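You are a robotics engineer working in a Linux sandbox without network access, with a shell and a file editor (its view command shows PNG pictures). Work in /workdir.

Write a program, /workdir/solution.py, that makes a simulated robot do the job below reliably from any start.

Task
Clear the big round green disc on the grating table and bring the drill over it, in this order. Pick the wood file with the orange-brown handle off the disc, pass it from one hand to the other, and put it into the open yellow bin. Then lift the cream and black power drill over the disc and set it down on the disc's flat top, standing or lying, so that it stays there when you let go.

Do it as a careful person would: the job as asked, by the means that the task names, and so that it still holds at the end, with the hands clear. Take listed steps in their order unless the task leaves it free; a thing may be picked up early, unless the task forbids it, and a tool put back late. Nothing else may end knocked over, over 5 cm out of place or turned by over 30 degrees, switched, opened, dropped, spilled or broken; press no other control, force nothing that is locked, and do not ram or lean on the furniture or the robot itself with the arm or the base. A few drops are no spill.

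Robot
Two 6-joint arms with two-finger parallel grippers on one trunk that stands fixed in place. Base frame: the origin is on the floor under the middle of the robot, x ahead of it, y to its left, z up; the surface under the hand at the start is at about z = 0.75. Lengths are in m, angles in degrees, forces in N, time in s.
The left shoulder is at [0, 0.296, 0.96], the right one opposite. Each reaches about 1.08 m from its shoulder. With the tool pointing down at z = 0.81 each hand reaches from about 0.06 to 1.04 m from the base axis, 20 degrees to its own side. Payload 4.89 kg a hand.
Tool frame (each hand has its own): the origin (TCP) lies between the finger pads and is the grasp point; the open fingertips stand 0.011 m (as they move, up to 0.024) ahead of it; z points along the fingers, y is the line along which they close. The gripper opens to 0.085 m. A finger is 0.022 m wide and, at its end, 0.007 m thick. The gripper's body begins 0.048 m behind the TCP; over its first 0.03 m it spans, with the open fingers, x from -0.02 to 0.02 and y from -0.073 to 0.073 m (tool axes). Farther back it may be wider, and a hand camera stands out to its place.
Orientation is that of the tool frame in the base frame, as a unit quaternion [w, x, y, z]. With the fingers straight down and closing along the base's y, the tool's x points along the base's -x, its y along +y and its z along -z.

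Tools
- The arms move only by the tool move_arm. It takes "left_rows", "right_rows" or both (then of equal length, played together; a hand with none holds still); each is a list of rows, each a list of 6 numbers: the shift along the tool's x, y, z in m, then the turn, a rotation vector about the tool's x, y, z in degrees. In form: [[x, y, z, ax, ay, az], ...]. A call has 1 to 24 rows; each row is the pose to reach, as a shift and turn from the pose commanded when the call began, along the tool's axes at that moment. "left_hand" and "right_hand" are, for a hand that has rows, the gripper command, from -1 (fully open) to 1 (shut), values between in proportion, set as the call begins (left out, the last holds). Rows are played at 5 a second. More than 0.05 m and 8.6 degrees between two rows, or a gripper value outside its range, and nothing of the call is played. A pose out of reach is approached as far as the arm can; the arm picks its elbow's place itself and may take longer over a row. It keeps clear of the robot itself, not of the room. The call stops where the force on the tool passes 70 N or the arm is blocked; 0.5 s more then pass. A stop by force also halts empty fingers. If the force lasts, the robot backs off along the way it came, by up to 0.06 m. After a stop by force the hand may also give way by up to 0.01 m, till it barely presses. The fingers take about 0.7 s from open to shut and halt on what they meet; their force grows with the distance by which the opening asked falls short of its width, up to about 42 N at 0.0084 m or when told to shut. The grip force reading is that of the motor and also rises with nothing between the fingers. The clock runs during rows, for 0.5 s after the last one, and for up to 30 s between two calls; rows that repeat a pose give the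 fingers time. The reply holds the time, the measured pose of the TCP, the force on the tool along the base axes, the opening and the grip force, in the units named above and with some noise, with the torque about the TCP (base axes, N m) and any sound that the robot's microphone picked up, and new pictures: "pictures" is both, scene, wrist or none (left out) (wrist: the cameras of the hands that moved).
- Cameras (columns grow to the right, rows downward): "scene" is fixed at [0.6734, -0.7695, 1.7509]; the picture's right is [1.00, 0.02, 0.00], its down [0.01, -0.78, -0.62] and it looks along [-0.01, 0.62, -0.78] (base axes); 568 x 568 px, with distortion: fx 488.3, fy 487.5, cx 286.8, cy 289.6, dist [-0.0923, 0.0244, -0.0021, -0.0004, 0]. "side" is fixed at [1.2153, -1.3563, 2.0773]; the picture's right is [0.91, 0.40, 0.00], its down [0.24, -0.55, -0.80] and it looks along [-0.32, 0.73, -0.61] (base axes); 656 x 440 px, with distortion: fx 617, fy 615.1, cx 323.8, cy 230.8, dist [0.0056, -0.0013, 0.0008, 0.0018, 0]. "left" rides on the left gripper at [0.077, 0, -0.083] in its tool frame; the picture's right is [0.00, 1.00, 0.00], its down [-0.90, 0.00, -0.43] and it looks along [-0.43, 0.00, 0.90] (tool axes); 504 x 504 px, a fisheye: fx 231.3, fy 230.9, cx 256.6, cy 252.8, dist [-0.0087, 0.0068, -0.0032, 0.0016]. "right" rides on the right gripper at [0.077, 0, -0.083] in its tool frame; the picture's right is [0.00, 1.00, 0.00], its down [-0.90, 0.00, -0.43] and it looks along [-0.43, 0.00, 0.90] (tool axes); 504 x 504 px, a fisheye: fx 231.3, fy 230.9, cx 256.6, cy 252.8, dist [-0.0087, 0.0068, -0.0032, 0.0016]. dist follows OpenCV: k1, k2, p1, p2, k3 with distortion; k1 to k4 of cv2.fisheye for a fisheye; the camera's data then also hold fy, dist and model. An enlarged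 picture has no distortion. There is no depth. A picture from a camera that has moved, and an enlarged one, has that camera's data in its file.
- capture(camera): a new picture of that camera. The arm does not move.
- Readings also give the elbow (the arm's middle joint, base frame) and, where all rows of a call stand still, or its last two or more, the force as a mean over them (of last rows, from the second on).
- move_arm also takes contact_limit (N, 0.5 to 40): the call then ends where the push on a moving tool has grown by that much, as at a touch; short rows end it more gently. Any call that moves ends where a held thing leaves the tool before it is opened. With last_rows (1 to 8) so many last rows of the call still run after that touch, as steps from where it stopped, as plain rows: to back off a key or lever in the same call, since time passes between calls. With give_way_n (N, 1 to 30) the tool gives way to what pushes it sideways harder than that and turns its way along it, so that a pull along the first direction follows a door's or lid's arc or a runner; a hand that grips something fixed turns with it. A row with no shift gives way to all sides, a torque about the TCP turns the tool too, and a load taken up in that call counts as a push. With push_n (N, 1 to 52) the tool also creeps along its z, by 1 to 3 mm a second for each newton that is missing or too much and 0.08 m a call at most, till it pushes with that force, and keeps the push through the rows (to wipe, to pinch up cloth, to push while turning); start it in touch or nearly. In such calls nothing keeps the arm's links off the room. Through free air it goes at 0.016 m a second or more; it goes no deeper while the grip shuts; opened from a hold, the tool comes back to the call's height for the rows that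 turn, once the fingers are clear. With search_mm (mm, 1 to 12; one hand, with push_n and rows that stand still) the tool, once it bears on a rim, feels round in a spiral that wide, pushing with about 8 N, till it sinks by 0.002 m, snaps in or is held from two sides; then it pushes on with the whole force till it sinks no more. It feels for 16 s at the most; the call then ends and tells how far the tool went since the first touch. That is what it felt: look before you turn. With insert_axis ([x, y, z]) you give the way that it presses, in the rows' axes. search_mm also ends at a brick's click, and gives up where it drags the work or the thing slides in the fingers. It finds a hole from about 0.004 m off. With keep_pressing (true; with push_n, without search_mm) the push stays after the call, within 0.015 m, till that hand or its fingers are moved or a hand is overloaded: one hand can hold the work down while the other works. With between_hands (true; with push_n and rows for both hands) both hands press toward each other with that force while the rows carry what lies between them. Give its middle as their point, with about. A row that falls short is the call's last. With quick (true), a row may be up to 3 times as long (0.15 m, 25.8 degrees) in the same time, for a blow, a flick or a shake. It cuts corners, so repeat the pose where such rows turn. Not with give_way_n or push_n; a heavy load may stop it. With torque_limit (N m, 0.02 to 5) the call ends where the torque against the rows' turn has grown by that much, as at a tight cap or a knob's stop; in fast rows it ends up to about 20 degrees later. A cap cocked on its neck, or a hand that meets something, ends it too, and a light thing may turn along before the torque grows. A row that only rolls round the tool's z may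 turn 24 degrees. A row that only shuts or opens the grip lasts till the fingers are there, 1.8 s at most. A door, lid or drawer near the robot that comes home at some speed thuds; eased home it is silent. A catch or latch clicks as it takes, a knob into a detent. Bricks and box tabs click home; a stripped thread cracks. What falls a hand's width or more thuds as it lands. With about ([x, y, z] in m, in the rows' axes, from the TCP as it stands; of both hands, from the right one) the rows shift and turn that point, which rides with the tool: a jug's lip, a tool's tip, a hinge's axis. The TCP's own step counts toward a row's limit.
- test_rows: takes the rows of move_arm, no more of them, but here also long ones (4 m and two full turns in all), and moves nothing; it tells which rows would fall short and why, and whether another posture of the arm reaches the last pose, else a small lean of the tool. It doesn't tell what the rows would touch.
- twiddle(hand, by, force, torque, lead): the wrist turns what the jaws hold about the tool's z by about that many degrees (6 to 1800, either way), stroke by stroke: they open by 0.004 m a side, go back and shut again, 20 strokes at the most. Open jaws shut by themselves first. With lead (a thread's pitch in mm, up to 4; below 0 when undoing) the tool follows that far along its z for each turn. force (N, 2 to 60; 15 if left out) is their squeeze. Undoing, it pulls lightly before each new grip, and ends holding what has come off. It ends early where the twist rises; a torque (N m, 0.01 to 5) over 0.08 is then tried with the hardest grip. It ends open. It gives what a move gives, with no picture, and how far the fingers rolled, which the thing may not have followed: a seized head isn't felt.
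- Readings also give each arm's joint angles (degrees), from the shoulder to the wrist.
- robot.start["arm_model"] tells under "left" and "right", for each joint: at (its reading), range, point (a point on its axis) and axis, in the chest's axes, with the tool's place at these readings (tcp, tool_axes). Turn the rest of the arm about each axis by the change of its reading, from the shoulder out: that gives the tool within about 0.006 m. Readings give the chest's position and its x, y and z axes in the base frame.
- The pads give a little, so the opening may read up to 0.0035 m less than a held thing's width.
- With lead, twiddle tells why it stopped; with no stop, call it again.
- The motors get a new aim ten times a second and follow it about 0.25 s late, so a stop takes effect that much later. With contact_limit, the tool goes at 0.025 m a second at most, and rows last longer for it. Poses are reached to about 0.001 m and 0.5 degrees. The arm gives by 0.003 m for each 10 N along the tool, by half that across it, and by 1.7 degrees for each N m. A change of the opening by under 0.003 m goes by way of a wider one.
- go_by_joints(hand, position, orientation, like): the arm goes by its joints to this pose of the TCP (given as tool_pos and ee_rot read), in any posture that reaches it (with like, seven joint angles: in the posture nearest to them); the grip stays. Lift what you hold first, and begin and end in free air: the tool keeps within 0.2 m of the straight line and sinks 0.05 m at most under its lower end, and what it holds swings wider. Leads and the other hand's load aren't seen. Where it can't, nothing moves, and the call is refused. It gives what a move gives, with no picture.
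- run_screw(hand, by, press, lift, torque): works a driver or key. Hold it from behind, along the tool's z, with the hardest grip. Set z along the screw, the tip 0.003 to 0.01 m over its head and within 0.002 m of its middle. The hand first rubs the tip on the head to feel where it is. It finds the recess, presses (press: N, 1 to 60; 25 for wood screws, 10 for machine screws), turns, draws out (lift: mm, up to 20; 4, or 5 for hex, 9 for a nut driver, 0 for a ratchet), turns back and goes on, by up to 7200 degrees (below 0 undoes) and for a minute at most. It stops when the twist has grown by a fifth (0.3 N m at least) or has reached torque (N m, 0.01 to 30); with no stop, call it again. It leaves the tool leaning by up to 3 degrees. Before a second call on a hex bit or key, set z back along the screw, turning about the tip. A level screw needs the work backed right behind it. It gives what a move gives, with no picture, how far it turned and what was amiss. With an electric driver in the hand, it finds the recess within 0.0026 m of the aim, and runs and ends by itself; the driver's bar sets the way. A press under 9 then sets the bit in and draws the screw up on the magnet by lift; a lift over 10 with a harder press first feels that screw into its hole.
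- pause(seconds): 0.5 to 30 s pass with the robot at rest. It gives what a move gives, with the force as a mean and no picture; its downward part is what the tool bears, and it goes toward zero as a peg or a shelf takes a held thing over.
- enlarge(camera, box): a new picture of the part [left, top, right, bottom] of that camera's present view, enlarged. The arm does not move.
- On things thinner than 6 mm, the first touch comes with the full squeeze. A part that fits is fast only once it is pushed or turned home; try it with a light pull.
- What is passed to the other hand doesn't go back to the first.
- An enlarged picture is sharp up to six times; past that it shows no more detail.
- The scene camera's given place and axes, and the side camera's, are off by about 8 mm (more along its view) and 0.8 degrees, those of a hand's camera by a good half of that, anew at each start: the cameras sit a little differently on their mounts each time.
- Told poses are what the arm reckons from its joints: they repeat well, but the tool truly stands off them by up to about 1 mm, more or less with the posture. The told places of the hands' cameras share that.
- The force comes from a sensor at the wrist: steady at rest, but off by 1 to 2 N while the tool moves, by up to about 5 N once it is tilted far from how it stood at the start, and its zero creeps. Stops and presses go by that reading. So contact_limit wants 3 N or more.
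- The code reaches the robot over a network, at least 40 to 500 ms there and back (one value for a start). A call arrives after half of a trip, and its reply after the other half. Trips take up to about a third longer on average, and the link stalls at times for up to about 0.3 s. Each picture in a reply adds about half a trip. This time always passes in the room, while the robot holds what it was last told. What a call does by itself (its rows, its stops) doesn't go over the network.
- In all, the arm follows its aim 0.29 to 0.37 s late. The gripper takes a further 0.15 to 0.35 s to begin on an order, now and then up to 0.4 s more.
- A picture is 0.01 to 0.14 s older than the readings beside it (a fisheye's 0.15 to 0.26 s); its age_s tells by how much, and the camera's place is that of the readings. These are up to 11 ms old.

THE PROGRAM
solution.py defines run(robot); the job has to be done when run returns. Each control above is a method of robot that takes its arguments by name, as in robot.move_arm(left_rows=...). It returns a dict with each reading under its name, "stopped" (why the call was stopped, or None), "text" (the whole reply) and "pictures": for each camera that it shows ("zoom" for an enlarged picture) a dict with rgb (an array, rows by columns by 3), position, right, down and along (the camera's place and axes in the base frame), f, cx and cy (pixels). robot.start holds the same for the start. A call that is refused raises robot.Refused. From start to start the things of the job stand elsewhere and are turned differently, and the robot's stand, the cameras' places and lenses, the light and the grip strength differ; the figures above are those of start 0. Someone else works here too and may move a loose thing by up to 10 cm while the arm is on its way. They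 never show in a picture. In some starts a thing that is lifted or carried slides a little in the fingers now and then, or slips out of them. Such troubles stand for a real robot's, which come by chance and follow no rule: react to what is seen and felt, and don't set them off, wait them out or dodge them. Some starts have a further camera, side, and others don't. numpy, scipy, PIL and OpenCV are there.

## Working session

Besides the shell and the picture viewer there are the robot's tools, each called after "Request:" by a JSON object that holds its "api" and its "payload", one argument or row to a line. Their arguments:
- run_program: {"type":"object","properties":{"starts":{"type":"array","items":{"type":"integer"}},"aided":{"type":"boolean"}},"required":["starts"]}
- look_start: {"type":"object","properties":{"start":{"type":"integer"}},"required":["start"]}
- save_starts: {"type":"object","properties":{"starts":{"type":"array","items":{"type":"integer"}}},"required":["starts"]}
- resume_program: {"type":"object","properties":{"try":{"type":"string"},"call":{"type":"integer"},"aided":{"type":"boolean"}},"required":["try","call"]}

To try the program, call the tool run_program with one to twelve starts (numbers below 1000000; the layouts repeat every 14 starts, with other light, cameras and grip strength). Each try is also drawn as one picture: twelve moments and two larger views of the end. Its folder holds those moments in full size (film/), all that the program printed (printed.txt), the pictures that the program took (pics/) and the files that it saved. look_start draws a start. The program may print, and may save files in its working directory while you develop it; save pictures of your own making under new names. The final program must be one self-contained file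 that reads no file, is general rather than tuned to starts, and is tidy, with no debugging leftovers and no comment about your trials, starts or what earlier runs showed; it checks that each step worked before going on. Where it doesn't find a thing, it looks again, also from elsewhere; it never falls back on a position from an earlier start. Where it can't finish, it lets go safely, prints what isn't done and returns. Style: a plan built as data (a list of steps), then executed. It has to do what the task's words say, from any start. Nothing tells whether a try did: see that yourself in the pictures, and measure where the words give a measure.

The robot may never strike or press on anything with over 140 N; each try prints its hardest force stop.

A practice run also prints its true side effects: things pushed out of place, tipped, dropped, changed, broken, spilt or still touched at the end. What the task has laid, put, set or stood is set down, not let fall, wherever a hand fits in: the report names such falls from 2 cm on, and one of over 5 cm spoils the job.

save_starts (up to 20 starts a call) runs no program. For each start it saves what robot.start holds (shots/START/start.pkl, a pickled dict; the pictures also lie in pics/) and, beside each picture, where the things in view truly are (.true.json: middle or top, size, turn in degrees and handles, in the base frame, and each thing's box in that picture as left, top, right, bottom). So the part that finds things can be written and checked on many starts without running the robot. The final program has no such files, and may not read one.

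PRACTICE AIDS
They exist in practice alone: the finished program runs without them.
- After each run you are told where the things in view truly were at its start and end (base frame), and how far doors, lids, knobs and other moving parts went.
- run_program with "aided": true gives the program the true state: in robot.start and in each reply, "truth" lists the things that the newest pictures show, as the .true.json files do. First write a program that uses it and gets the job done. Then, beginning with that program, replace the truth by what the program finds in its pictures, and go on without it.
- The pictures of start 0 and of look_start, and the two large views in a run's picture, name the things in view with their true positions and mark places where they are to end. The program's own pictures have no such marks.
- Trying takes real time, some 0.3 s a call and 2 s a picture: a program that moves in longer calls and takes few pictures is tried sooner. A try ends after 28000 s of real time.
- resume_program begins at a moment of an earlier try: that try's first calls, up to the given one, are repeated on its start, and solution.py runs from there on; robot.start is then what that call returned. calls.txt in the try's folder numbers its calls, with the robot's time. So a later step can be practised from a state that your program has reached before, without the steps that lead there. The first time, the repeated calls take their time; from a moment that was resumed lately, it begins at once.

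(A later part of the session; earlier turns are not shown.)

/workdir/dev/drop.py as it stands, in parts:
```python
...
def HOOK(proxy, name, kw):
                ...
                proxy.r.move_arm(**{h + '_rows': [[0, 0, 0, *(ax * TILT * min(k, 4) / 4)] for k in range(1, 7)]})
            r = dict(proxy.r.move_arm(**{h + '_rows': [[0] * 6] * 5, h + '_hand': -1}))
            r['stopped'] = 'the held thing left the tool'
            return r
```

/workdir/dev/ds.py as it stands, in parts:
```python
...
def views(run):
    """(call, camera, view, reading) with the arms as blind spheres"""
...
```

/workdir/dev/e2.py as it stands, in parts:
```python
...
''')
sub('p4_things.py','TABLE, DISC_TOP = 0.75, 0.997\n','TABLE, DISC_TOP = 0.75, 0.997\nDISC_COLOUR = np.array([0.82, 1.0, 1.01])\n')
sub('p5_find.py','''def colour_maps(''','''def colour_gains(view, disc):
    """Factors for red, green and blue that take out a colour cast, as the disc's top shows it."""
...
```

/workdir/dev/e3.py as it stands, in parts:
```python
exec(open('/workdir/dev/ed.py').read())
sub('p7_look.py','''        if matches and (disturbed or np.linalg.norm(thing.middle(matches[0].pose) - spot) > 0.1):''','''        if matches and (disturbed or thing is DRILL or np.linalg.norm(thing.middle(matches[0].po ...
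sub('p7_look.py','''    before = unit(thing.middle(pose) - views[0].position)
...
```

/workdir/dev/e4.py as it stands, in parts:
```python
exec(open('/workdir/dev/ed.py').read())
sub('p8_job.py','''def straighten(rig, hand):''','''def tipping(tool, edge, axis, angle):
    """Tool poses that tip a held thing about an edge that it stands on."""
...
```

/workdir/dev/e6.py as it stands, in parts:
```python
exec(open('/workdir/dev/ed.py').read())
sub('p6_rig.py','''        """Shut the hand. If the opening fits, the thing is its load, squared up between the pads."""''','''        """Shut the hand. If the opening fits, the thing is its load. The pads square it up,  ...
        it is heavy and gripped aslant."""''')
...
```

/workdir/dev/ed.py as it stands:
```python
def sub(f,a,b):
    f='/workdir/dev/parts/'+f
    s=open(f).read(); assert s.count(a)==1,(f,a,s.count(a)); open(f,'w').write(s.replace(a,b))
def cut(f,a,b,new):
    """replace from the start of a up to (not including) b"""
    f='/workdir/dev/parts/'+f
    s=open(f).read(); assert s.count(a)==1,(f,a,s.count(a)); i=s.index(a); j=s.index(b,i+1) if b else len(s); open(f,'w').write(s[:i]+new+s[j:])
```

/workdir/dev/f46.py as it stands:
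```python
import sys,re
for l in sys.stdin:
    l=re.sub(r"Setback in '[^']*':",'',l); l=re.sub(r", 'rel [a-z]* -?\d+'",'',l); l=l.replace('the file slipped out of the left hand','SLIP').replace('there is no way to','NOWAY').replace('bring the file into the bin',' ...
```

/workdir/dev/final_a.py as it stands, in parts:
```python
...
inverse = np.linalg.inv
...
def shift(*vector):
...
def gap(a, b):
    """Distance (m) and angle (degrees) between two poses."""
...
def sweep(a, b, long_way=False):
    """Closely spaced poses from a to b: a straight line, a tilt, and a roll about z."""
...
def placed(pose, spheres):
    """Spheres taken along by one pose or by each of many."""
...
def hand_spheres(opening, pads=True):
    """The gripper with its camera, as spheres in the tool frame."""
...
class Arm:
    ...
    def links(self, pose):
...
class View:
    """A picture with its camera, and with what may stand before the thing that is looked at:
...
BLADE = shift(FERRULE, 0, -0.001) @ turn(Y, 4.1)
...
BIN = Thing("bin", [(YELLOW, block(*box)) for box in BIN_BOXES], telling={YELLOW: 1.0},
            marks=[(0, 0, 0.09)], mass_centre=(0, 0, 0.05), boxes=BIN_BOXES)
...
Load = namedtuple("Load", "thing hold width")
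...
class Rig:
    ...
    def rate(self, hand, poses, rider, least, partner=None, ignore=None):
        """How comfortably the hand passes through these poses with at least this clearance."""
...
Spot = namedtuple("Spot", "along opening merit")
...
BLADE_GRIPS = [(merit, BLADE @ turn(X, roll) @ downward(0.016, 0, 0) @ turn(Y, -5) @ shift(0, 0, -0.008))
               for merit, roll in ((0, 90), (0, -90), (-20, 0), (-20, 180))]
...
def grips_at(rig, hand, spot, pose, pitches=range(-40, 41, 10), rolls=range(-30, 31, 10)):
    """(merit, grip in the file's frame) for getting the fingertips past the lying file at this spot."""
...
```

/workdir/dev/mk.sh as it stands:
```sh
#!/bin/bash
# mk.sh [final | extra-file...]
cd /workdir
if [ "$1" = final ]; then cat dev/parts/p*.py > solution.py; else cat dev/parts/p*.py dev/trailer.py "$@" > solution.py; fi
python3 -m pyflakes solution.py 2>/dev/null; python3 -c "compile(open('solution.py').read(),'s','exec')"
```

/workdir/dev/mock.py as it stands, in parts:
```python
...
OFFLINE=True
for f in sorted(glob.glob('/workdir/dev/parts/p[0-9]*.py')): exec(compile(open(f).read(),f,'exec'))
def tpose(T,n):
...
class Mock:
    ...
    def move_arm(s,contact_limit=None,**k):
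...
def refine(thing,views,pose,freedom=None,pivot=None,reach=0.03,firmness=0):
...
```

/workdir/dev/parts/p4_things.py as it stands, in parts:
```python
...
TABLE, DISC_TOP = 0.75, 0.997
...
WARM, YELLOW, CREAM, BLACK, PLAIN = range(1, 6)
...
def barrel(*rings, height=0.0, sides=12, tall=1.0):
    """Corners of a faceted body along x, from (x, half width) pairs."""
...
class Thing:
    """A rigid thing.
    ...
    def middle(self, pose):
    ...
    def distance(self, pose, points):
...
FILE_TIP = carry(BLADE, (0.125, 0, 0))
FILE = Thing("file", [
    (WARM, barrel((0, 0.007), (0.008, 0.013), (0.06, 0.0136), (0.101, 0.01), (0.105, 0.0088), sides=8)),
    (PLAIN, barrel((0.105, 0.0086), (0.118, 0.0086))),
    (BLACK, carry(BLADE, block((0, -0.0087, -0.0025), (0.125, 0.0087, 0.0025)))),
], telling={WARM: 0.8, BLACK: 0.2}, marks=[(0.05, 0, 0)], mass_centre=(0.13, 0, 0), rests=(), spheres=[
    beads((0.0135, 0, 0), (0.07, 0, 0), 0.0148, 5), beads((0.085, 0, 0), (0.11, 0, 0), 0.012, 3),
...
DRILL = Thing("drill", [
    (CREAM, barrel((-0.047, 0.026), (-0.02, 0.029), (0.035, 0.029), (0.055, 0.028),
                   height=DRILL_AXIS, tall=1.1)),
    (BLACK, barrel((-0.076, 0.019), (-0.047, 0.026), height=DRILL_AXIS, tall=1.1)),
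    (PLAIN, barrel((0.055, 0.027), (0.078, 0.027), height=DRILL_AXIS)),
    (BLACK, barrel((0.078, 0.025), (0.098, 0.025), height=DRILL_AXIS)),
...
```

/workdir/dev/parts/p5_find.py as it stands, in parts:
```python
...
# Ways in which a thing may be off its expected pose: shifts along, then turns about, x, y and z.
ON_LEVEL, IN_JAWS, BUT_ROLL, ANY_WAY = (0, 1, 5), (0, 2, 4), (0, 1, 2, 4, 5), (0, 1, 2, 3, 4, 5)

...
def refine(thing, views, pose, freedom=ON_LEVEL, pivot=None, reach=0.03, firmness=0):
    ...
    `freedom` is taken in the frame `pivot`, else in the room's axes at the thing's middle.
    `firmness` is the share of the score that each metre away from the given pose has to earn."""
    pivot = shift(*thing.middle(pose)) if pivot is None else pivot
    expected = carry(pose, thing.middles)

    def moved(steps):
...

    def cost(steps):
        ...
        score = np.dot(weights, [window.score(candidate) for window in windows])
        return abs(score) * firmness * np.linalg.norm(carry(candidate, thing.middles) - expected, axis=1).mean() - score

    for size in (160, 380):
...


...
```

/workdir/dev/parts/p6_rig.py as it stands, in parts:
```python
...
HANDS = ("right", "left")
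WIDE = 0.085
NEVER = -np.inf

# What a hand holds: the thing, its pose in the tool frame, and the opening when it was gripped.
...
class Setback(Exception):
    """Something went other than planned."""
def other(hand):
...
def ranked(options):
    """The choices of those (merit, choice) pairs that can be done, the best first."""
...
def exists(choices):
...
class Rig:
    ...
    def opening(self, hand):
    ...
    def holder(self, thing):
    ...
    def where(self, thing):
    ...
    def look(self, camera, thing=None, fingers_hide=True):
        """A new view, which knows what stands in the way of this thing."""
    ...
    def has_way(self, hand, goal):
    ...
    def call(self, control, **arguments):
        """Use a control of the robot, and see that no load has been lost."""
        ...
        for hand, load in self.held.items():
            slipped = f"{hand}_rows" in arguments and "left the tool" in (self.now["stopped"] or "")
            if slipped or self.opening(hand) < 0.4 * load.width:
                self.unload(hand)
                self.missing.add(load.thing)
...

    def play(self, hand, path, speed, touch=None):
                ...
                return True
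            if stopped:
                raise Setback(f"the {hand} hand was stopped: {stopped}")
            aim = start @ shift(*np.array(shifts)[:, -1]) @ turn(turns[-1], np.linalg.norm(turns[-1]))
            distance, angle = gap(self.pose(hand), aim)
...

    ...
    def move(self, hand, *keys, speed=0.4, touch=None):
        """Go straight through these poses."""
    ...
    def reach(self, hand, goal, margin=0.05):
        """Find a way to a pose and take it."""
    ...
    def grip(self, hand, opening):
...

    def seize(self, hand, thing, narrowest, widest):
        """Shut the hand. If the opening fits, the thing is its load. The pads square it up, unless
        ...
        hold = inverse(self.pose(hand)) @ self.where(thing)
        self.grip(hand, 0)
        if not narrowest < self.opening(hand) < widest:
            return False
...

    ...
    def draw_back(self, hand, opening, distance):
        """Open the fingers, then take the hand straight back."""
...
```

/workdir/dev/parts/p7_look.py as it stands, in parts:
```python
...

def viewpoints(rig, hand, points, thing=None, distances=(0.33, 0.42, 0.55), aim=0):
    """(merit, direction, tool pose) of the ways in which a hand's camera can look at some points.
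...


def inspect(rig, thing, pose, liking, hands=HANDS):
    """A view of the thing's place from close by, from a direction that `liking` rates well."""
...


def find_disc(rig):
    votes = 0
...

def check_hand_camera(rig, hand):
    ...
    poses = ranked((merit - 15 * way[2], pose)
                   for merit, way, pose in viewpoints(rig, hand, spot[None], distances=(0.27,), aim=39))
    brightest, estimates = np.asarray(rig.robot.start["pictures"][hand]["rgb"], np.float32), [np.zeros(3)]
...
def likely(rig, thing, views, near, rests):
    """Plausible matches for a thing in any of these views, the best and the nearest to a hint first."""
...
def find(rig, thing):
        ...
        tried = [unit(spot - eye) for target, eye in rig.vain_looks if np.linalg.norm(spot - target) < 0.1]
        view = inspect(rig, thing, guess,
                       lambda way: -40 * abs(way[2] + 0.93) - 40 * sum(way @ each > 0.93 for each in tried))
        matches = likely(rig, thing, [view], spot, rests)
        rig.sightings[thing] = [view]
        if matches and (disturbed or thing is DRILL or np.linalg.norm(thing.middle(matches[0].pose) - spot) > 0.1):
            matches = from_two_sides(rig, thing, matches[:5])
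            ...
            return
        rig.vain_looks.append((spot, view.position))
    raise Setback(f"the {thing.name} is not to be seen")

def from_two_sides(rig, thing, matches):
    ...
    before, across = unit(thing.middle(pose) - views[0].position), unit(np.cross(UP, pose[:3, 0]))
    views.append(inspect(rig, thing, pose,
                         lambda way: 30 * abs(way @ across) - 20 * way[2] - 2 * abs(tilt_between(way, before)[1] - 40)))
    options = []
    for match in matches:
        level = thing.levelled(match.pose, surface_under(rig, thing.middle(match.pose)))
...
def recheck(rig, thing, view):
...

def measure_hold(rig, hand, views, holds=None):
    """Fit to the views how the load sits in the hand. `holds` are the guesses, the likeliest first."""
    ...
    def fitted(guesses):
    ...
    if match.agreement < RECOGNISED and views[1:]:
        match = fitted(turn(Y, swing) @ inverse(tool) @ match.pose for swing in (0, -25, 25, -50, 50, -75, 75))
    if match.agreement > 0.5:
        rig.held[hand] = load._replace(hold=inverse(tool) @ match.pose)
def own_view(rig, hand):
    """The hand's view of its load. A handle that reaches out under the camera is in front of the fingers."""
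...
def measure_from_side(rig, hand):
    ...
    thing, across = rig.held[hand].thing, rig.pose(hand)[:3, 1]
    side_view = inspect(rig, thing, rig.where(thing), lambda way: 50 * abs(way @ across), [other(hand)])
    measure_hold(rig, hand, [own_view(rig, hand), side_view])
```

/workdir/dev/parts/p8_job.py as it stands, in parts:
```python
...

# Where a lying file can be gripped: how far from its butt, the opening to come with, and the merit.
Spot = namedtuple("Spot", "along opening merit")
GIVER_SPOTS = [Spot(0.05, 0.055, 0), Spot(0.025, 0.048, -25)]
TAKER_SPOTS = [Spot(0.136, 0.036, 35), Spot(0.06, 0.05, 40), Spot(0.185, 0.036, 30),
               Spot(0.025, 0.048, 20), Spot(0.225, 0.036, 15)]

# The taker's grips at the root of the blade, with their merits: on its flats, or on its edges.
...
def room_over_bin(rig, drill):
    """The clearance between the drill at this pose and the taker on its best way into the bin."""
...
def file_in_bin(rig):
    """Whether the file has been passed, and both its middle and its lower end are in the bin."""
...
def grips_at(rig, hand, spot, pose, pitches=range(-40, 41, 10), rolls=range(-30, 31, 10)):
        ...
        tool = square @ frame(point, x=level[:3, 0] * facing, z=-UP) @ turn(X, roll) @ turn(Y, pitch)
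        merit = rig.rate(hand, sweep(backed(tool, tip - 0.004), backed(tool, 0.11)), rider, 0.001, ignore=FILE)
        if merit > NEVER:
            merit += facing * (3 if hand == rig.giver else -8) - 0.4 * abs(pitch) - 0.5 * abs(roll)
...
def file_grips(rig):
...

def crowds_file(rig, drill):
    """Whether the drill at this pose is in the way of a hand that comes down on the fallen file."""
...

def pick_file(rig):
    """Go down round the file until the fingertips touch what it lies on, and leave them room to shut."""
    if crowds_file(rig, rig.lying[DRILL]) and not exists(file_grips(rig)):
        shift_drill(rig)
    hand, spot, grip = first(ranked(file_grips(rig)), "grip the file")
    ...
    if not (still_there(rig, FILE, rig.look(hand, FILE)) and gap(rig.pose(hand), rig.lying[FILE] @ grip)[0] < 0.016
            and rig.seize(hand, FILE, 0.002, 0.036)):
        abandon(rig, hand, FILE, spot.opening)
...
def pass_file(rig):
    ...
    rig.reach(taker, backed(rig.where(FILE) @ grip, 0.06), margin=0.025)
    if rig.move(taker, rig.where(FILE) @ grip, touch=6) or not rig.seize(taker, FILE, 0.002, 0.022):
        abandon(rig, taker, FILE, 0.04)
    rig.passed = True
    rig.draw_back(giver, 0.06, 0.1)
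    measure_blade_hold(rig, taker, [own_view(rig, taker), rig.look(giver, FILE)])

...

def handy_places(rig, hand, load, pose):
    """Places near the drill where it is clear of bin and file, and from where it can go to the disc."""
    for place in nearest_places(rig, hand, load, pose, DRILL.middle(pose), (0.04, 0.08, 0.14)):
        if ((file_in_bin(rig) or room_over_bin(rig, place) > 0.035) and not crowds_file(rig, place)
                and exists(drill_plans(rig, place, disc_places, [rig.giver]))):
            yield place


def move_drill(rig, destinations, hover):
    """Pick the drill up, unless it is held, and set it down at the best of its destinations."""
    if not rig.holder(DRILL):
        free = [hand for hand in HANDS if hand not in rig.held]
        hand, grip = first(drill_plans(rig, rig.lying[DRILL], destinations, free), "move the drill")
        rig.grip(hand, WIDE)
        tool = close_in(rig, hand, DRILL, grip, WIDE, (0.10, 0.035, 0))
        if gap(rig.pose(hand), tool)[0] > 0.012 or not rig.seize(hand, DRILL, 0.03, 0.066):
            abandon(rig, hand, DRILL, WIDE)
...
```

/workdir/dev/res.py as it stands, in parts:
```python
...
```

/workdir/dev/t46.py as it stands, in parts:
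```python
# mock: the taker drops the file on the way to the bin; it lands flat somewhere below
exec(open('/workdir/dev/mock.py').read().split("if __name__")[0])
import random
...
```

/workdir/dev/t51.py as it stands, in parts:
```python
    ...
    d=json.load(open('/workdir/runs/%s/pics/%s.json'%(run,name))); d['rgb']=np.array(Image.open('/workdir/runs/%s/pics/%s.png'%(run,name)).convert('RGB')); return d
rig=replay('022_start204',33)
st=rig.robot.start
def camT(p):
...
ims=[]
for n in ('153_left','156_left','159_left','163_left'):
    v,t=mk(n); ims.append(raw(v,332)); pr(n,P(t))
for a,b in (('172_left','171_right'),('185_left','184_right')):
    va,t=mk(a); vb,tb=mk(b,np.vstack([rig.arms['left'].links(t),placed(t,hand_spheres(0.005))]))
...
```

```bash
cd /workdir; cat > /tmp/e1.py <<'E'
import sys; sys.path.insert(0,'/workdir/dev')
from ed import *
# --- A: a load is lost only when the fingers have shut on nothing
sub('p6_rig.py','''            slipped = f"{hand}_rows" in arguments and "left the tool" in (self.now["stopped"] or "")
            if slipped or self.opening(hand) < 0.4 * load.width:
''','''            if self.opening(hand) < GRIP_WIDTHS[load.thing][0]:
''')
sub('p6_rig.py','''            if stopped:
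                raise Setback(f"the {hand} hand was stopped: {stopped}")''','''            if stopped:
                self.call("pause", seconds=0.5)
                raise Setback(f"the {hand} hand was stopped: {stopped}")''')
sub('p6_rig.py','''WIDE = 0.085
''','''WIDE = 0.085
GRIP_WIDTHS = {FILE: (0.002, 0.036), DRILL: (0.02, 0.066)}
''')
sub('p6_rig.py','''    def seize(self, hand, thing, narrowest, widest):''','''    def seize(self, hand, thing):''')
sub('p6_rig.py','''        self.grip(hand, 0)
        if not narrowest''','''        narrowest, widest = GRIP_WIDTHS[thing]
        self.grip(hand, 0)
        if not narrowest''')
sub('p8_job.py','rig.seize(hand, FILE, 0.002, 0.036)','rig.seize(hand, FILE)')
sub('p8_job.py','rig.seize(taker, FILE, 0.002, 0.022)','rig.seize(taker, FILE)')
sub('p8_job.py','rig.seize(hand, DRILL, 0.03, 0.066)','rig.seize(hand, DRILL)')
# --- B: passed only once the taker holds it alone
sub('p8_job.py','''    rig.passed = True
    rig.draw_back(giver, 0.06, 0.1)
''','''    rig.grip(giver, 0.06)
    rig.passed = True
    rig.move(giver, backed(rig.pose(giver), 0.1))
''')
# --- C: looks that have no way are skipped
sub('p7_look.py','''def viewpoints(rig, hand, points, thing=None, distances=(0.33, 0.42, 0.55), aim=0):''','''def viewpoints(rig, hand, points, distances, thing=None, aim=0):''')
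cut('p7_look.py','def inspect(','def find_disc','''def inspect(rig, thing, pose, liking, hands=HANDS, distances=(0.33, 0.42, 0.55)):
    """A view of the thing's place from a direction that `liking` rates well, in a list that stays
    empty if no hand can get there."""
    points = carry(pose, thing.middles)
    options = ranked((merit + liking(way) - 15 * (hand in rig.held), (hand, viewpoint))
                     for hand in hands if rig.holder(DRILL) != hand
                     for merit, way, viewpoint in viewpoints(rig, hand, points, distances, thing))
    for hand, viewpoint in options[:25]:
        if rig.has_way(hand, viewpoint):
            rig.reach(hand, viewpoint)
            return [rig.look(hand, thing)]
    return []


''')
sub('p7_look.py','viewpoints(rig, hand, spot[None], distances=(0.27,), aim=39)','viewpoints(rig, hand, spot[None], [0.27], aim=39)')
sub('p7_look.py','''        view = inspect(rig, thing, guess,
                       lambda way: -40 * abs(way[2] + 0.93) - 40 * sum(way @ each > 0.93 for each in tried))
        matches = likely(rig, thing, [view], spot, rests)
        rig.sightings[thing] = [view]
''','''        views = rig.sightings[thing] = inspect(
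            rig, thing, guess, lambda way: -40 * abs(way[2] + 0.93) - 40 * sum(way @ each > 0.93 for each in tried))
        matches = likely(rig, thing, views, spot, rests)
''')
sub('p7_look.py','''        rig.vain_looks.append((spot, view.position))
''','''        rig.vain_looks += [(spot, view.position) for view in views[:1]]
''')
sub('p7_look.py','''    views.append(inspect(rig, thing, pose,
                         lambda way: 30 * abs(way @ across) - 20 * way[2] - 2 * abs(tilt_between(way, before)[1] - 40)))
    options = []
''','''    views += inspect(rig, thing, pose,
                     lambda way: 30 * abs(way @ across) - 20 * way[2] - 2 * abs(tilt_between(way, before)[1] - 40))
    if len(views) < 2:
        return []
    options = []
''')
sub('p7_look.py','''    side_view = inspect(rig, thing, rig.where(thing), lambda way: 50 * abs(way @ across), [other(hand)])
    measure_hold(rig, hand, [own_view(rig, hand), side_view])''','''    side_views = inspect(rig, thing, rig.where(thing), lambda way: 50 * abs(way @ across), [other(hand)])
    measure_hold(rig, hand, [own_view(rig, hand), *side_views])''')
# --- direction of a fallen file
sub('p4_things.py','''FILE = Thing("file", [
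    (WARM, barrel((0, 0.007), (0.008, 0.013), (0.06, 0.0136), (0.101, 0.01), (0.105, 0.0088), sides=8)),
''','''HANDLE = Thing("handle", [
    (WARM, barrel((0, 0.007), (0.008, 0.013), (0.06, 0.0136), (0.101, 0.01), (0.105, 0.0088), sides=8)),
], telling={WARM: 1.0}, marks=[(0.05, 0, 0)], mass_centre=(0.052, 0, 0))
FILE = Thing("file", [
    (WARM, HANDLE.corners),
''')
sub('p4_things.py','telling={WARM: 0.8, BLACK: 0.2}, marks=[(0.05, 0, 0)],','telling={WARM: 0.8, BLACK: 0.2}, marks=HANDLE.marks,')
sub('p5_find.py','''ON_LEVEL, IN_JAWS, BUT_ROLL, ANY_WAY = (0, 1, 5), (0, 2, 4), (0, 1, 2, 4, 5), (0, 1, 2, 3, 4, 5)''','''ON_LEVEL, ANY_LEVEL, IN_JAWS, BUT_ROLL, ANY_WAY = (0, 1, 5), (0, 1, 2, 5), (0, 2, 4), (0, 1, 2, 4, 5), range(6)''')
sub('p7_look.py','''def measure_hold(''','''def check_direction(rig):
    """On the grating the blade hardly shows. From close by, the handle's taper tells which way it points."""
    pose = rig.lying[FILE]
    for view in inspect(rig, FILE, pose, lambda way: -30 * way[2], distances=(0.18, 0.22, 0.27)):
        either_way = (pose, about(HANDLE.middle(pose), turn(UP, 180)) @ pose)
        rig.lying[FILE] = max(either_way, key=lambda way: refine(HANDLE, [view], way, ANY_LEVEL, reach=0.02).evidence)
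        recheck(rig, FILE, view)


def measure_hold(''')
sub('p8_job.py','''    if crowds_file(rig, rig.lying[DRILL]) and not exists(file_grips(rig)):
''','''    if carry(rig.lying[FILE], FILE.middles)[:, 2].max() < TABLE + 0.03:
        check_direction(rig)
    if room_over_file(rig, rig.lying[DRILL]) < 0.15 and not exists(file_grips(rig)):
''')
# --- E: graded room for the drill
cut('p8_job.py','def crowds_file(','def pick_file','''def room_over_file(rig, drill):
    """The distance between the drill at this pose and the line on which a hand comes down on the fallen file."""
    if FILE not in rig.lying or HANDLE.middle(rig.lying[FILE])[2] > DISC_TOP:
        return np.inf
    return DRILL.distance(drill, HANDLE.middle(rig.lying[FILE]) + np.linspace(0 * UP, 0.25 * UP, 6)).min()


''')
cut('p8_job.py','def handy_places(','def move_drill','''def handy_places(rig, hand, load, pose):
    """Places near the drill where it is clear of bin and file, and from where it can go to the disc.
    Once it is in the hand, the least crowded place will do."""
    def crowding(place):
        return 0 if file_in_bin(rig) else max(0, 0.035 - room_over_bin(rig, place), 0.15 - room_over_file(rig, place))

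    later = copy.copy(rig)
    later.held = {}
    for place in sorted(nearest_places(rig, hand, load, pose, DRILL.middle(pose), (0.04, 0.08, 0.14)), key=crowding):
        if (hand in rig.held or not crowding(place)) and exists(drill_plans(later, place, disc_places, [rig.giver])):
            yield place


''')
E
python3 /tmp/e1.py && dev/mk.sh && grep -n "crowds_file" solution.py; cat dev/mock.py | cut -c1-220 | head -70
```

```text
import glob,json,sys,pickle,io
OFFLINE=True
for f in sorted(glob.glob('/workdir/dev/parts/p[0-9]*.py')): exec(compile(open(f).read(),f,'exec'))
def tpose(T,n):
    t=T[n]
    if n=='wood file': return shift(*t['centre'][:2],DISC_TOP)@turn(UP,t['yaw'])@shift(-0.1225,0,0)@FILE.rests[0]
    return shift(*t['centre'][:2],0.75)@turn(UP,t['yaw'])
class Mock:
    class Refused(Exception): pass
    def __init__(s,i,hook=None):
        s.start=pickle.load(open('/workdir/shots/%d/start.pkl'%i,'rb')); T={}
        for f in glob.glob('/workdir/shots/%d/pics/*.true.json'%i): T.update({t['name']:t for t in json.load(open(f))['things']})
        s.disc=np.array(T['green disc top']['top']); s.T={FILE:tpose(T,'wood file'),BIN:tpose(T,'parts bin'),DRILL:tpose(T,'power drill')}
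        r=Rig(s); s.arms=r.arms; s.P={h:r.pose(h) for h in HANDS}; s.w={h:0.085 for h in HANDS}; s.att={}; s.clock=0; s.n=0; s.notes=[]; s.hook=hook; s.pics=0; s.low={}
    def surf(s,p,th=None):
        if np.linalg.norm((p-s.disc)[:2])<0.25: return DISC_TOP
        return TABLE
    def pen(s,h):
        if h in s.att:
            th,hold=s.att[h]; c=th.lowest(s.P[h]@hold)
        else:
            c=carry(s.P[h],block((-0.011,-s.w[h]/2-0.007,finger_state(s.w[h])[1]),(0.011,s.w[h]/2+0.007,finger_state(s.w[h])[1]))); c=c[c[:,2].argmin()]
        return s.surf(c)-c[2]
    def reply(s,stopped=None,**k):
        s.n+=1; r=dict(stopped=stopped,text='stopped '+stopped if stopped else '',clock=s.clock,pictures={})
        for h in HANDS:
            q=Rotation.from_matrix(s.P[h][:3,:3]).as_quat(); f=3300*max(s.pen(h),0)-(17.5 if s.att.get(h,(0,))[0] is DRILL else 0)
            r.update({h+'_ee_rot':[q[3],*q[:3]],h+'_tool_pos':s.P[h][:3,3].tolist(),h+'_grip_width':s.w[h],h+'_contact_force':[0,0,f]})
        r.update(k); return r
    def pinch(s,h):
        line=np.vstack([np.linspace((0,0,0),(0.12,0,0),60),carry(BLADE,np.linspace((0,0,0),(0.125,0,0),60))]); p=carry(inverse(s.P[h])@s.T[FILE],line)
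        p=p[(abs(p[:,0])<0.011)&(abs(p[:,1])<0.02)]
        if len(p) and p[:,2].min()>0.018: s.notes.append('shallow%.0f'%(1000*p[:,2].min()))
        return len(p) and -0.012<p[:,2].min()<0.022
    def pause(s,seconds): s.clock+=seconds; return s.reply()
    def capture(s,camera):
        p=dict(s.start['pictures'][camera]); s.clock+=0.5; s.pics+=1
        if camera in HANDS:
            R=s.P[camera][:3,:3]; p.update(position=carry(s.P[camera],CAMERA),right=R@Y,down=R@unit([-.9,0,-.43]),along=R@unit([-.43,0,.9]))
            if np.linalg.norm((inverse(s.T[BIN])@s.P[camera])[:3,3])<0.07: p['rgb']=np.zeros_like(p['rgb'])+np.array([150,120,10],np.uint8)
        return s.reply(pictures={camera:p})
    def body(s,h):
        j,e,l=s.arms[h].posture(s.P[h][None]); b=[l[0],placed(s.P[h],hand_spheres(s.w[h]))]
        if h in s.att and not (other(h) in s.att and s.att[other(h)][0] is s.att[h][0]): b.append(placed(s.P[h]@s.att[h][1],s.att[h][0].spheres))
        return j[0],e[0],np.vstack(b)
    def check(s,h):
        j,e,b=s.body(h); carried=[a[0] for a in s.att.values()]
        d={'ease':e/1000,'disc':(disc_distance(b[:,:3]-s.disc)-b[:,3]).min()+0.003,'arm':(sphere_distance(b[:,:3],s.body(other(h))[2])-b[:,3]).min()}
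        for th,p in s.T.items():
            if th not in carried: d[th.name]=(th.distance(p,b[:,:3])-b[:,3]).min()
        for k,v in d.items():
            if round(1000*v)<s.low.get(k,(9999,))[0]: s.low[k]=(round(1000*v),s.n+1)
        return j
    def move_arm(s,contact_limit=None,**k):
        h='left' if 'left_rows' in k else 'right'; rows=np.array(k[h+'_rows'],float); assert 1<=len(rows)<=24
        s.clock+=0.7
        if h+'_hand' in k:
            assert -1<=k[h+'_hand']<=1; w=(1-k[h+'_hand'])/2*0.085
            if w>s.w[h] and h in s.att:
                th=s.att.pop(h)[0]
                if not s.att or th is DRILL: 
                    fall=th.lowest(s.T[th])[2]-s.surf(th.middle(s.T[th])); s.notes.append('rel %s %.0f'%(th.name,1000*fall)); s.T[th]=raised(s.T[th],-min(fall,0))
            if w<0.002:
                for th in (FILE,DRILL):
                    if (s.pinch(h) if th is FILE else th.distance(s.T[th],carry(s.P[h],[(0,0,0.01)]))[0]<0.005):
                        s.att[h]=(th,inverse(s.P[h])@s.T[th]); x=carry(inverse(s.T[th]),s.P[h][:3,3])[0]; w=0.058 if th is DRILL else 0.029 if x<0.09 else 0.018 if x<0.12 else 0.005
            s.w[h]=w
        A=s.P[h]; last=np.eye(4); j0=s.check(h)
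        for r in rows:
            D=shift(*r[:3])@turn(r[3:],np.linalg.norm(r[3:])); d,a=gap(last,D)
```

```bash
cd /workdir; cat > /tmp/e2.py <<'E'
import sys; sys.path.insert(0,'/workdir/dev')
from ed import *
sub('p6_rig.py','GRIP_WIDTHS = {FILE: (0.002, 0.036), DRILL: (0.02, 0.066)}','THINNEST = {FILE: 0.002, DRILL: 0.02}')
sub('p6_rig.py','GRIP_WIDTHS[load.thing][0]','THINNEST[load.thing]')
sub('p6_rig.py','def seize(self, hand, thing):','def seize(self, hand, thing, widest):')
sub('p6_rig.py','''        narrowest, widest = GRIP_WIDTHS[thing]
''','')
sub('p6_rig.py','if not narrowest < self','if not THINNEST[thing] < self')
sub('p8_job.py','rig.seize(hand, FILE)','rig.seize(hand, FILE, 0.036)')
sub('p8_job.py','rig.seize(taker, FILE)','rig.seize(taker, FILE, 0.022)')
sub('p8_job.py','rig.seize(hand, DRILL)','rig.seize(hand, DRILL, 0.066)')
E
python3 /tmp/e2.py
cat > dev/t56.py <<'E'
# dump the measure_hold calls of recorded aided runs, replayed with each run's own code
import sys,pickle,glob,io,builtins
out=[]
for d in sorted(glob.glob('/workdir/runs/01[789]_*')+glob.glob('/workdir/runs/020_*')):
    src=open(d+'/solution.py').read(); src=src.split('\nimport random')[0]
    G={'OFFLINE':True}; exec(compile(src,'s','exec'),G)
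    if 'RESUME' in G: del G['RESUME']
    class End(BaseException): pass
    class Dead:
        class Refused(Exception): pass
        def __getattr__(s,n): raise End()
    rec=G['_load'](d+'/rec.pkl',9999); mh=G['measure_hold']
    def wrap(rig,hand,views,holds=None,G=G,rec=rec,mh=mh,d=d):
        n=G['_S']['n']; load=rig.held[hand]; nm={'file':'wood file','drill':'power drill'}[load.thing.name]
        t=[t for k in (n-1,n) for t in rec[k][2].get('truth') or () if t['name']==nm and rec[k][0]=='capture']
        if t: out.append((d[-11:],n,load.thing.name,hand,rig.pose(hand),[v.__dict__ for v in views],list(holds or [load.hold]),t[-1]))
        return mh(rig,hand,views,holds)
    G['measure_hold']=wrap; old=sys.stdout; G['_log']=sys.stdout=io.StringIO()
    try: G['_run'](G['_Proxy'](Dead(),list(rec)))
    except End: pass
    except Exception as e: old.write('%s %r\n'%(d,e))
    finally: sys.stdout=old
pickle.dump(out,open('/workdir/dev/holds.pkl','wb')); print(len(out))
E
timeout 570 python3 dev/t56.py
```

```text
(no output)
```

```bash
cd /workdir; grep -c THINNEST dev/parts/p6_rig.py; pgrep -fa t56; python3 - <<'E'
s=open('/workdir/dev/t56.py').read()
s=s.replace("for d in sorted(glob.glob('/workdir/runs/01[789]_*')+glob.glob('/workdir/runs/020_*')):","for d in ['/workdir/runs/'+sys.argv[1]]:")
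s=s.replace("G['_load'](d+'/rec.pkl',9999)","G['_load'](d+'/rec.pkl',int(sys.argv[2]))")
s=s.replace("open('/workdir/dev/holds.pkl','wb')","open('/workdir/dev/holds_%s.pkl'%sys.argv[1],'wb')")
open('/workdir/dev/t56.py','w').write(s)
E
export OMP_NUM_THREADS=1 OPENBLAS_NUM_THREADS=1; ls -d runs/017_* runs/018_* runs/020_start8[78] runs/020_start9* | xargs -n1 basename | timeout 560 xargs -P2 -I{} python3 dev/t56.py {} 130 | tr '\n' ' '; ls dev/holds_* | wc -l
```

```text
3
3 4 3 3 3 3 3 3 4 3 3 4 3 5 3 2 3 3 3 5 3 21
```

```bash
cd /workdir; cat > /tmp/e3.py <<'E'
import sys; sys.path.insert(0,'/workdir/dev')
from ed import *
sub('p5_find.py','''    `firmness` is the share of the score that each metre away from the given pose has to earn."""
    pivot = shift(*thing.middle(pose)) if pivot is None else pivot
    expected = carry(pose, thing.middles)
''','''    `firmness` is the share of the score that each metre away from the given pose has to earn;
    in the jaws, sliding has to earn more than swinging."""
    pivot = shift(*thing.middle(pose)) if pivot is None else pivot
    anchors = np.vstack([carry(inverse(pose), pivot[:3, 3]), thing.middles])
    expected = carry(pose, anchors)
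''')
sub('p5_find.py','''        return abs(score) * firmness * np.linalg.norm(carry(candidate, thing.middles) - expected, axis=1).mean() - score
''','''        slide, *shifts = np.linalg.norm(carry(candidate, anchors) - expected, axis=1)
        return abs(score) * firmness * (np.mean(shifts) + SLIDE * slide * (freedom == IN_JAWS)) - score
''')
E
python3 /tmp/e3.py
cat > dev/t57.py <<'E'
exec(open('/workdir/dev/rp.py').read())
class R:
    def pose(s,h): return s.tool
mh=[c.cell_contents for c in measure_hold.__closure__ if getattr(c.cell_contents,'__name__','')=='measure_hold'][0]
rows=[]
for f in sorted(glob.glob('/workdir/dev/holds_*.pkl')):
  for run,n,name,hand,tool,vs,holds,t in pickle.load(open(f,'rb')):
    th=FILE if name=='file' else DRILL; views=[]
    for d in vs: v=View.__new__(View); v.__dict__=d; views.append(v)
    res=[]; hs=[]
    for SLIDE in (0,1.5,3):
        r=R(); r.tool=tool; r.held={hand:Load(th,holds[0],0.01)}; mh(r,hand,views,holds); h=r.held[hand].hold; hs.append(h)
        c=(0.1225,0,-0.002) if th is FILE else (0.0,0,0.138)
        e=carry(h,c)-carry(inverse(tool),t['centre']); res.append(e*1000)
    rows.append((name,hand,len(views),res,[gap(hs[0],h)[1] for h in hs],gap(holds[0],hs[0])[1],run,n))
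for key in sorted({r[:3] for r in rows}):
    rs=[r for r in rows if r[:3]==key]; E=np.array([r[3] for r in rs])
    pr(key,len(rs),'mean xz',E.mean(0)[:,[0,2]].round(1).tolist(),'sd',E.std(0)[:,[0,2]].round(1).tolist(),'max turn diff',np.max([r[4] for r in rs],0).round(1))
for r in rows:
    if max(r[4])>2.5: pr(r[0],r[1],r[2],r[6],r[7],np.array(r[3])[:,[0,2]].round(0).tolist(),np.round(r[4],1),'from prior %.1f'%r[5])
E
timeout 570 python3 dev/t57.py 2>&1 | tail -30 | cut -c1-220
```

```text
('drill', 'left', 2) 1 mean xz [[1.2, 2.7], [1.0, 2.7], [0.9, 2.3]] sd [[0.0, 0.0], [0.0, 0.0], [0.0, 0.0]] max turn diff [0.  0.1 0.3]
('drill', 'right', 2) 19 mean xz [[1.2, 0.9], [1.2, 0.6], [1.0, 0.5]] sd [[2.0, 1.7], [2.2, 1.9], [1.9, 2.0]] max turn diff [0.  1.8 1.6]
('file', 'left', 1) 4 mean xz [[-0.5, 0.4], [1.1, -1.9], [2.6, -2.4]] sd [[2.5, 4.8], [3.0, 2.2], [2.3, 2.2]] max turn diff [  0.  180.    3.2]
('file', 'left', 2) 24 mean xz [[-0.1, -0.0], [-0.1, -0.1], [0.1, -0.2]] sd [[1.1, 2.0], [1.0, 1.9], [0.9, 2.2]] max turn diff [0.  0.9 3.7]
('file', 'right', 2) 21 mean xz [[-0.2, 1.8], [-0.3, 1.8], [-0.3, 1.9]] sd [[0.9, 1.8], [0.8, 1.9], [0.9, 1.9]] max turn diff [0.  0.7 0.7]
file left 1 018_start77 80 [[-5.0, 4.0], [-3.0, -1.0], [2.0, -3.0]] [  0.  180.    3.2] from prior 3.8
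file left 2 018_start77 110 [[-1.0, -2.0], [-1.0, -4.0], [0.0, -8.0]] [0.  0.9 3.7] from prior 4.2
file left 1 020_start92 76 [[2.0, 6.0], [6.0, 1.0], [6.0, 1.0]] [  0. 180.   3.] from prior 2.6
```

```bash
cd /workdir; cat > dev/t58.py <<'E'
exec(open('/workdir/dev/t51.py').read().split('ims=[]')[0].replace("rig=replay","SLIDE=0\nrig=replay"))
class R:
    def pose(s,h): return s.tool
mh=[c.cell_contents for c in measure_hold.__closure__ if getattr(c.cell_contents,'__name__','')=='measure_hold'][0]
def zpad(h):
    b=h@BLADE; return b[2,3]-b[0,3]*b[2,0]/b[0,0]
for SLIDE in (0,2,4):
    hold=shift(0,0,0.005)@turn(Y,-5)@inverse(BLADE_GRIPS[0][1]); line=['%s z%.0f'%(P(hold)[-22:],1000*zpad(hold))]
    for a,b in (('163_left',None),('172_left','171_right'),('185_left','184_right'),('195_left','194_right')):
        va,t=mk(a); vs=[va]
        if b: vs.append(mk(b,np.vstack([rig.arms['left'].links(t),placed(t,hand_spheres(0.005))]))[0])
        r=R(); r.tool=t; r.held={'left':Load(FILE,hold,0.005)}; _S['rec'].clear(); mh(r,'left',vs); hold=r.held['left'].hold
        line.append('pitch %.1f z%.0f x%.0f agr %s'%(Rotation.from_matrix(hold[:3,:3]).as_euler('xyz',degrees=True)[1],1000*zpad(hold),1000*hold[0,3],[round(float(m.agreement),2) for m,p in _S['rec']]))
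    pr(SLIDE,*line,sep='\n   ')
E
python3 dev/t58.py 2>&1 | tail -20 | cut -c1-200
```

```text
0
   13] [90.0, 0.0, 175.9] z13
   pitch -7.2 z16 x131 agr [0.73]
   pitch -10.7 z24 x129 agr [0.73]
   pitch -12.7 z23 x129 agr [0.74]
   pitch -10.6 z28 x130 agr [0.74]
2
   13] [90.0, 0.0, 175.9] z13
   pitch -3.1 z13 x135 agr [0.72]
   pitch -6.1 z17 x132 agr [0.7, 0.72, 0.72, 0.73, 0.71, 0.46, 0.72, 0.45]
   pitch -9.5 z18 x131 agr [0.73]
   pitch -7.0 z21 x130 agr [0.73]
4
   13] [90.0, 0.0, 175.9] z13
   pitch -1.9 z13 x135 agr [0.72]
   pitch -4.5 z14 x135 agr [0.7, 0.7, 0.7, 0.7, 0.7, 0.7, 0.7, 0.45]
   pitch -6.7 z13 x134 agr [0.71]
   pitch -3.0 z16 x134 agr [0.71]
```

```bash
cd /workdir; cat > /tmp/e4.py <<'E'
import sys; sys.path.insert(0,'/workdir/dev')
from ed import *
sub('p5_find.py','SLIDE * slide','3 * slide')
sub('p7_look.py','''        match = fitted(turn(Y, swing) @ inverse(tool) @ match.pose for swing in (0, -25, 25, -50, 50, -75, 75))
''','''        swung = fitted(turn(Y, swing) @ inverse(tool) @ match.pose for swing in (0, -25, 25, -50, 50, -75, 75))
        match = swung if swung.agreement > match.agreement + 0.05 else match
''')
E
python3 /tmp/e4.py; sed -n '71,200p' dev/mock.py | cut -c1-200; python3 - <<'E'
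s=open('/workdir/dev/drop.py').read()
a="""            r = dict(proxy.r.move_arm(**{h + '_rows': [[0] * 6] * 5, h + '_hand': -1}))
"""
b="""            proxy.r.move_arm(**{h + '_rows': [[0] * 6] * 5, h + '_hand': -1})
            r = dict(proxy.r.move_arm(**{h + '_rows': [[0] * 6] * 5, h + '_hand': 1}))
"""
assert a in s; open('/workdir/dev/drop.py','w').write(s.replace(a,b))
E
```

```text
            if d>0.05 or a>8.6: raise s.Refused('row too long')
            for t in (np.linspace(0,1,2+int(d/0.001))[1:] if contact_limit else (1,)):
                E=D.copy(); E[:3,3]=last[:3,3]*(1-t)+t*D[:3,3]; s.P[h]=A@E
                if h in s.att: s.T[s.att[h][0]]=s.P[h]@s.att[h][1]
                if contact_limit and s.pen(h)>0.0005: return s.reply('changed by as much as was asked')
            last=D; s.clock+=max(0.2,d/0.025 if contact_limit else 0); j=s.check(h)
            if abs(j[5]-j0[5])>60: s.notes.append('WRAP')
            j0=j
            if s.hook and s.hook(s,h): return s.reply('the held thing left the tool')
        return s.reply()
M=None
def vis(thing,views):
    pts=carry(M.T[thing],thing.middles); return max((v.project(pts)[1]&(disc_distance(np.linspace(v.position,pts,40)[:-1]-M.disc).min(0)>0)).mean() for v in views)
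def refine(thing,views,pose,freedom=None,pivot=None,reach=0.03,firmness=0):
    ok=thing.moved(pose,M.T[thing])<0.06 and vis(thing,views)>0.2
    return Match(M.T[thing].copy(),0.9,vis(thing,views),900) if ok else Match(pose,0.2,1,0)
def search(thing,view,disc,rests): return [Match(M.T[thing].copy(),0.9,1,900)] if vis(thing,[view])>0.6 else []
def disc_votes(view): return 0.5*np.exp(-np.sum((GROUND-M.disc[:2])**2,2)/0.001)
def colour_gains(*a): return np.ones(3)
def camera_offset(*a): return np.zeros(3)
exec(compile(open('/workdir/dev/trailer.py').read(),'trailer','exec'))
def trial(i,hook=None,prep=None,verbose=False):
    global M,_log
    M=Mock(i,hook); _log=sys.stdout if verbose else io.StringIO(); _S['n']=0; t=time.process_time(); old=sys.stdout; sys.stdout=_log
    if prep: prep(M)
    try: run(M)
    except Exception as e: L('## CRASH',repr(e))
    sys.stdout=old
    msgs=[] if verbose else [l.split('##')[1][:95] for l in _log.getvalue().split('\n') if '##' in l and 'Done' not in l]
    room='ROOM' if not verbose and 'STEP make room' in _log.getvalue() else ''
    builtins.print(i,'t%.0f cpu%.0f calls%d pics%d'%(M.clock,time.process_time()-t,M.n,M.pics),room,' '.join('%s%s@%d'%(k,*v) for k,v in M.low.items()),M.notes,msgs if len(msgs)<5 else msgs[:3]+msgs[-
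if __name__=='__main__':
    for i in map(int,sys.argv[1:]): trial(i,verbose=len(sys.argv)==2)
```

```bash
cd /workdir; python3 - <<'E'
s=open('/workdir/dev/mock.py').read()
s=s.replace("firmness=0):\n    ok=","firmness=0):\n    if thing is HANDLE: thing=FILE\n    ok=")
open('/workdir/dev/mock.py','w').write(s)
E
export OMP_NUM_THREADS=1 OPENBLAS_NUM_THREADS=1; (python3 dev/mock.py 0 2 5 7 9 12 | cut -c1-150) > /tmp/a.txt 2>&1 & (python3 dev/t46.py 22 26 38 55 59 | python3 dev/f46.py) > /tmp/b.txt 2>&1; wait; cat /tmp/a.txt /tmp/b.txt
```

```text
0 t191 cpu6 calls96 pics41  ease18@82 disc-3@89 arm14@51 file8@67 bin2@64 drill12@78 ['rel file 9', 'rel drill -5'] []
2 t194 cpu6 calls96 pics41  ease18@84 disc-3@90 arm14@51 file8@67 bin1@66 drill12@80 ['rel file 9', 'rel drill -5'] []
5 t242 cpu16 calls117 pics47 ROOM ease8@47 disc-3@110 arm14@72 file8@88 bin2@85 drill8@51 ['rel drill -5', 'rel file 9', 'rel drill -5'] []
7 t191 cpu7 calls95 pics41  ease11@3 disc-3@89 arm14@52 file8@68 bin2@65 drill8@90 ['rel file 9', 'rel drill -5'] []
9 t183 cpu7 calls94 pics41  ease18@81 disc-3@87 arm14@51 file8@66 bin2@63 drill12@77 ['rel file 9', 'rel drill -5'] []
12 t191 cpu7 calls95 pics41  ease18@78 disc-3@89 arm14@51 file8@67 bin2@64 drill12@78 ['rel file 9', 'rel drill -5'] []
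seed 22 8 t272 cpu21  ease8 disc-3 arm14 file5 bin2 drill12 ['[0.82, 0.07] gaps [119, 11, 44]'] [  SLIP]
seed 26 12 t147 cpu16  ease14 disc2 arm14 file13 bin89 drill105 ['[0.58, -0.07] gaps [8, 86, 139]'] [  SLIP,   NOWAY grip the file,   NOWAY grip the file, ' Not done: pick up the file; pass 
seed 38 10 t187 cpu20  ease7 disc2 arm14 file13 bin47 drill12 ['[0.55, -0.08] gaps [7, 119, 156]'] [  SLIP,   NOWAY grip the file,   NOWAY grip the file, ' Not done: pick up the file; pass t
seed 55 13 t203 cpu19  ease8 disc2 arm14 file13 bin56 drill8 ['[0.7, 0.29] gaps [233, 9, 49]'] [  SLIP,   NOWAY grip the file,   NOWAY grip the file, ' Not done: pick up the file; pass the f
seed 59 3 t198 cpu18  ease7 disc2 arm14 file13 bin71 drill12 ['[0.83, 0.14] gaps [184, 29, 34]'] [  SLIP,   NOWAY grip the file,   NOWAY grip the file, ' Not done: pick up the file; pass the
```

```bash
cd /workdir; cat > dev/t59.py <<'E'
exec(open('/workdir/dev/t46.py').read().split("for a in sys.argv")[0])
class Stop(BaseException): pass
_first=first
def first(c,purpose):
    c=list(c) if purpose=='grip the file' else c
    if purpose=='grip the file' and not c: raise Stop()
    return _first(c,purpose)
import copy
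for seed in map(int,sys.argv[1:]):
    old=sys.stdout
    try: trial_drop(seed)
    except Stop: pass
    sys.stdout=old; rig=_S['rig']; pose=rig.lying[FILE]
    builtins.print('seed',seed,P(pose),'disc',rig.disc,'bin',P(rig.lying[BIN]),'drill',P(rig.lying[DRILL]))
    pickle.dump({t.name:p for t,p in rig.lying.items()},open('/tmp/ly%d.pkl'%seed,'wb'))
    for hand in HANDS:
        for along,op in ((0.02,0.04),(0.06,0.04),(0.11,0.03),(0.136,0.028),(0.185,0.028),(0.21,0.028),(0.235,0.028)):
            res=[]
            for roll in range(-60,61,10):
                g=list(grips_at(rig,hand,Spot(along,op,0),pose,range(-60,61,10),[roll]))
                if g: res.append((roll,len(g)))
            if res: builtins.print('  ',hand,along,res)
E
export OMP_NUM_THREADS=1; (python3 dev/t59.py 26 38 > /tmp/a.txt 2>&1 &  python3 dev/t59.py 55 59 > /tmp/b.txt 2>&1; wait); cut -c1-230 /tmp/a.txt /tmp/b.txt
```

```text
seed 26 [0.481, -0.1499, 0.764] [0.0, 0.4, 38.3] disc [ 0.712 -0.408  0.997] bin [0.652, 0.221, 0.75] [0.0, 0.0, -43.0] drill [0.888, 0.058, 0.75] [0.0, 0.0, 180.0]
seed 38 [0.6837, -0.0631, 0.764] [0.0, 0.4, -174.5] disc [ 0.712 -0.408  0.997] bin [0.519, 0.191, 0.75] [0.0, 0.0, -133.0] drill [0.8873, 0.0523, 0.75] [-0.0, 0.0, 165.0]
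   left 0.21 [(0, 2)]
seed 55 [0.8197, 0.2533, 0.764] [0.0, 0.4, 161.5] disc [ 0.712 -0.308  0.997] bin [0.795, 0.375, 0.75] [0.0, 0.0, 63.0] drill [0.9446, 0.1014, 0.75] [0.0, 0.0, 180.0]
   left 0.11 [(-20, 3), (20, 1)]
   left 0.21 [(0, 2)]
seed 59 [0.9584, 0.1805, 0.764] [0.0, 0.4, -162.8] disc [ 0.712 -0.408  0.997] bin [0.845, 0.272, 0.75] [0.0, 0.0, 111.0] drill [0.8873, -0.0277, 0.75] [0.0, 0.0, 165.0]
   left 0.11 [(-20, 1), (20, 1)]
```

```bash
cd /workdir; cat > /tmp/e5.py <<'E'
import sys; sys.path.insert(0,'/workdir/dev')
from ed import *
sub('p8_job.py','''# Where a lying file can be gripped: how far from its butt, the opening to come with, and the merit.
Spot = namedtuple("Spot", "along opening merit")
GIVER_SPOTS = [Spot(0.05, 0.055, 0), Spot(0.025, 0.048, -25)]
TAKER_SPOTS = [Spot(0.136, 0.036, 35), Spot(0.06, 0.05, 40), Spot(0.185, 0.036, 30),
               Spot(0.025, 0.048, 20), Spot(0.225, 0.036, 15)]
''','''# Where a lying file can be gripped: how far from its butt, the opening to come with, how far the
# fingertips have to get past its axis, and the merit.
Spot = namedtuple("Spot", "along opening bite merit")
GIVER_SPOTS = [Spot(0.05, 0.055, 0.004, 0), Spot(0.025, 0.048, 0.004, -25)]
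TAKER_SPOTS = [Spot(0.136, 0.036, 0.004, 35), Spot(0.06, 0.05, 0.004, 40), Spot(0.185, 0.036, 0.003, 25),
               Spot(0.025, 0.048, 0.004, 20), Spot(0.112, 0.03, 0.002, 5), Spot(0.228, 0.03, 0.001, 0)]
''')
sub('p8_job.py','''        merit = rig.rate(hand, sweep(backed(tool, tip - 0.004), backed(tool, 0.11)), rider, 0.001, ignore=FILE)
''','''        shallowest = backed(tool, tip - spot.bite + 0.006 * math.tan(math.radians(abs(pitch))))
        merit = rig.rate(hand, sweep(shallowest, backed(tool, 0.11)), rider, 0.001, ignore=FILE)
''')
E
python3 /tmp/e5.py; export OMP_NUM_THREADS=1 OPENBLAS_NUM_THREADS=1; (python3 dev/t46.py 26 38 | python3 dev/f46.py) > /tmp/a.txt 2>&1 & (python3 dev/t46.py 55 59 | python3 dev/f46.py) > /tmp/b.txt 2>&1; wait; cat /tmp/a.txt /tmp/b.txt
```

```text
seed 26 12 t275 cpu19  ease14 disc-4 arm14 file5 bin2 drill7 ['[0.58, -0.07] gaps [8, 86, 139]', 'shallow20'] [  SLIP,   NOWAY bin]
seed 38 10 t289 cpu21  ease10 disc-5 arm14 file5 bin2 drill12 ['[0.55, -0.08] gaps [7, 119, 156]', 'shallow18'] [  SLIP,   NOWAY bin]
seed 55 13 t292 cpu12  ease8 disc-3 arm14 file5 bin2 drill8 ['[0.7, 0.29] gaps [233, 9, 49]', 'shallow18'] [  SLIP,   NOWAY bin]
seed 59 3 t328 cpu19  ease7 disc-3 arm14 file5 bin2 drill12 ['[0.83, 0.14] gaps [184, 29, 34]', 'shallow18'] [  SLIP,   NOWAY bin]
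```

```bash
cd /workdir; cat > dev/resfix.py <<'E'

_load0 = _load
def _load(f, n):
    out = _load0(f, n); lost = None
    for name, kw, r in out:
        if r.get('stopped') == 'the held thing left the tool':
            lost = 'left' if 'left_rows' in kw else 'right'
        if lost and lost + '_grip_width' in r: r[lost + '_grip_width'] = 0.0
    return out
E
echo "RESUME=('/workdir/runs/020_start88/rec.pkl',65)" > dev/res.py; dev/mk.sh dev/res.py dev/resfix.py; sed -n 62,67p runs/020_start88/calls.txt
```

```text
62 125.0 s move_arm
63 128.9 s move_arm
64 131.2 s move_arm
65 134.2 s move_arm
66 136.8 s pause
67 139.5 s move_arm
```

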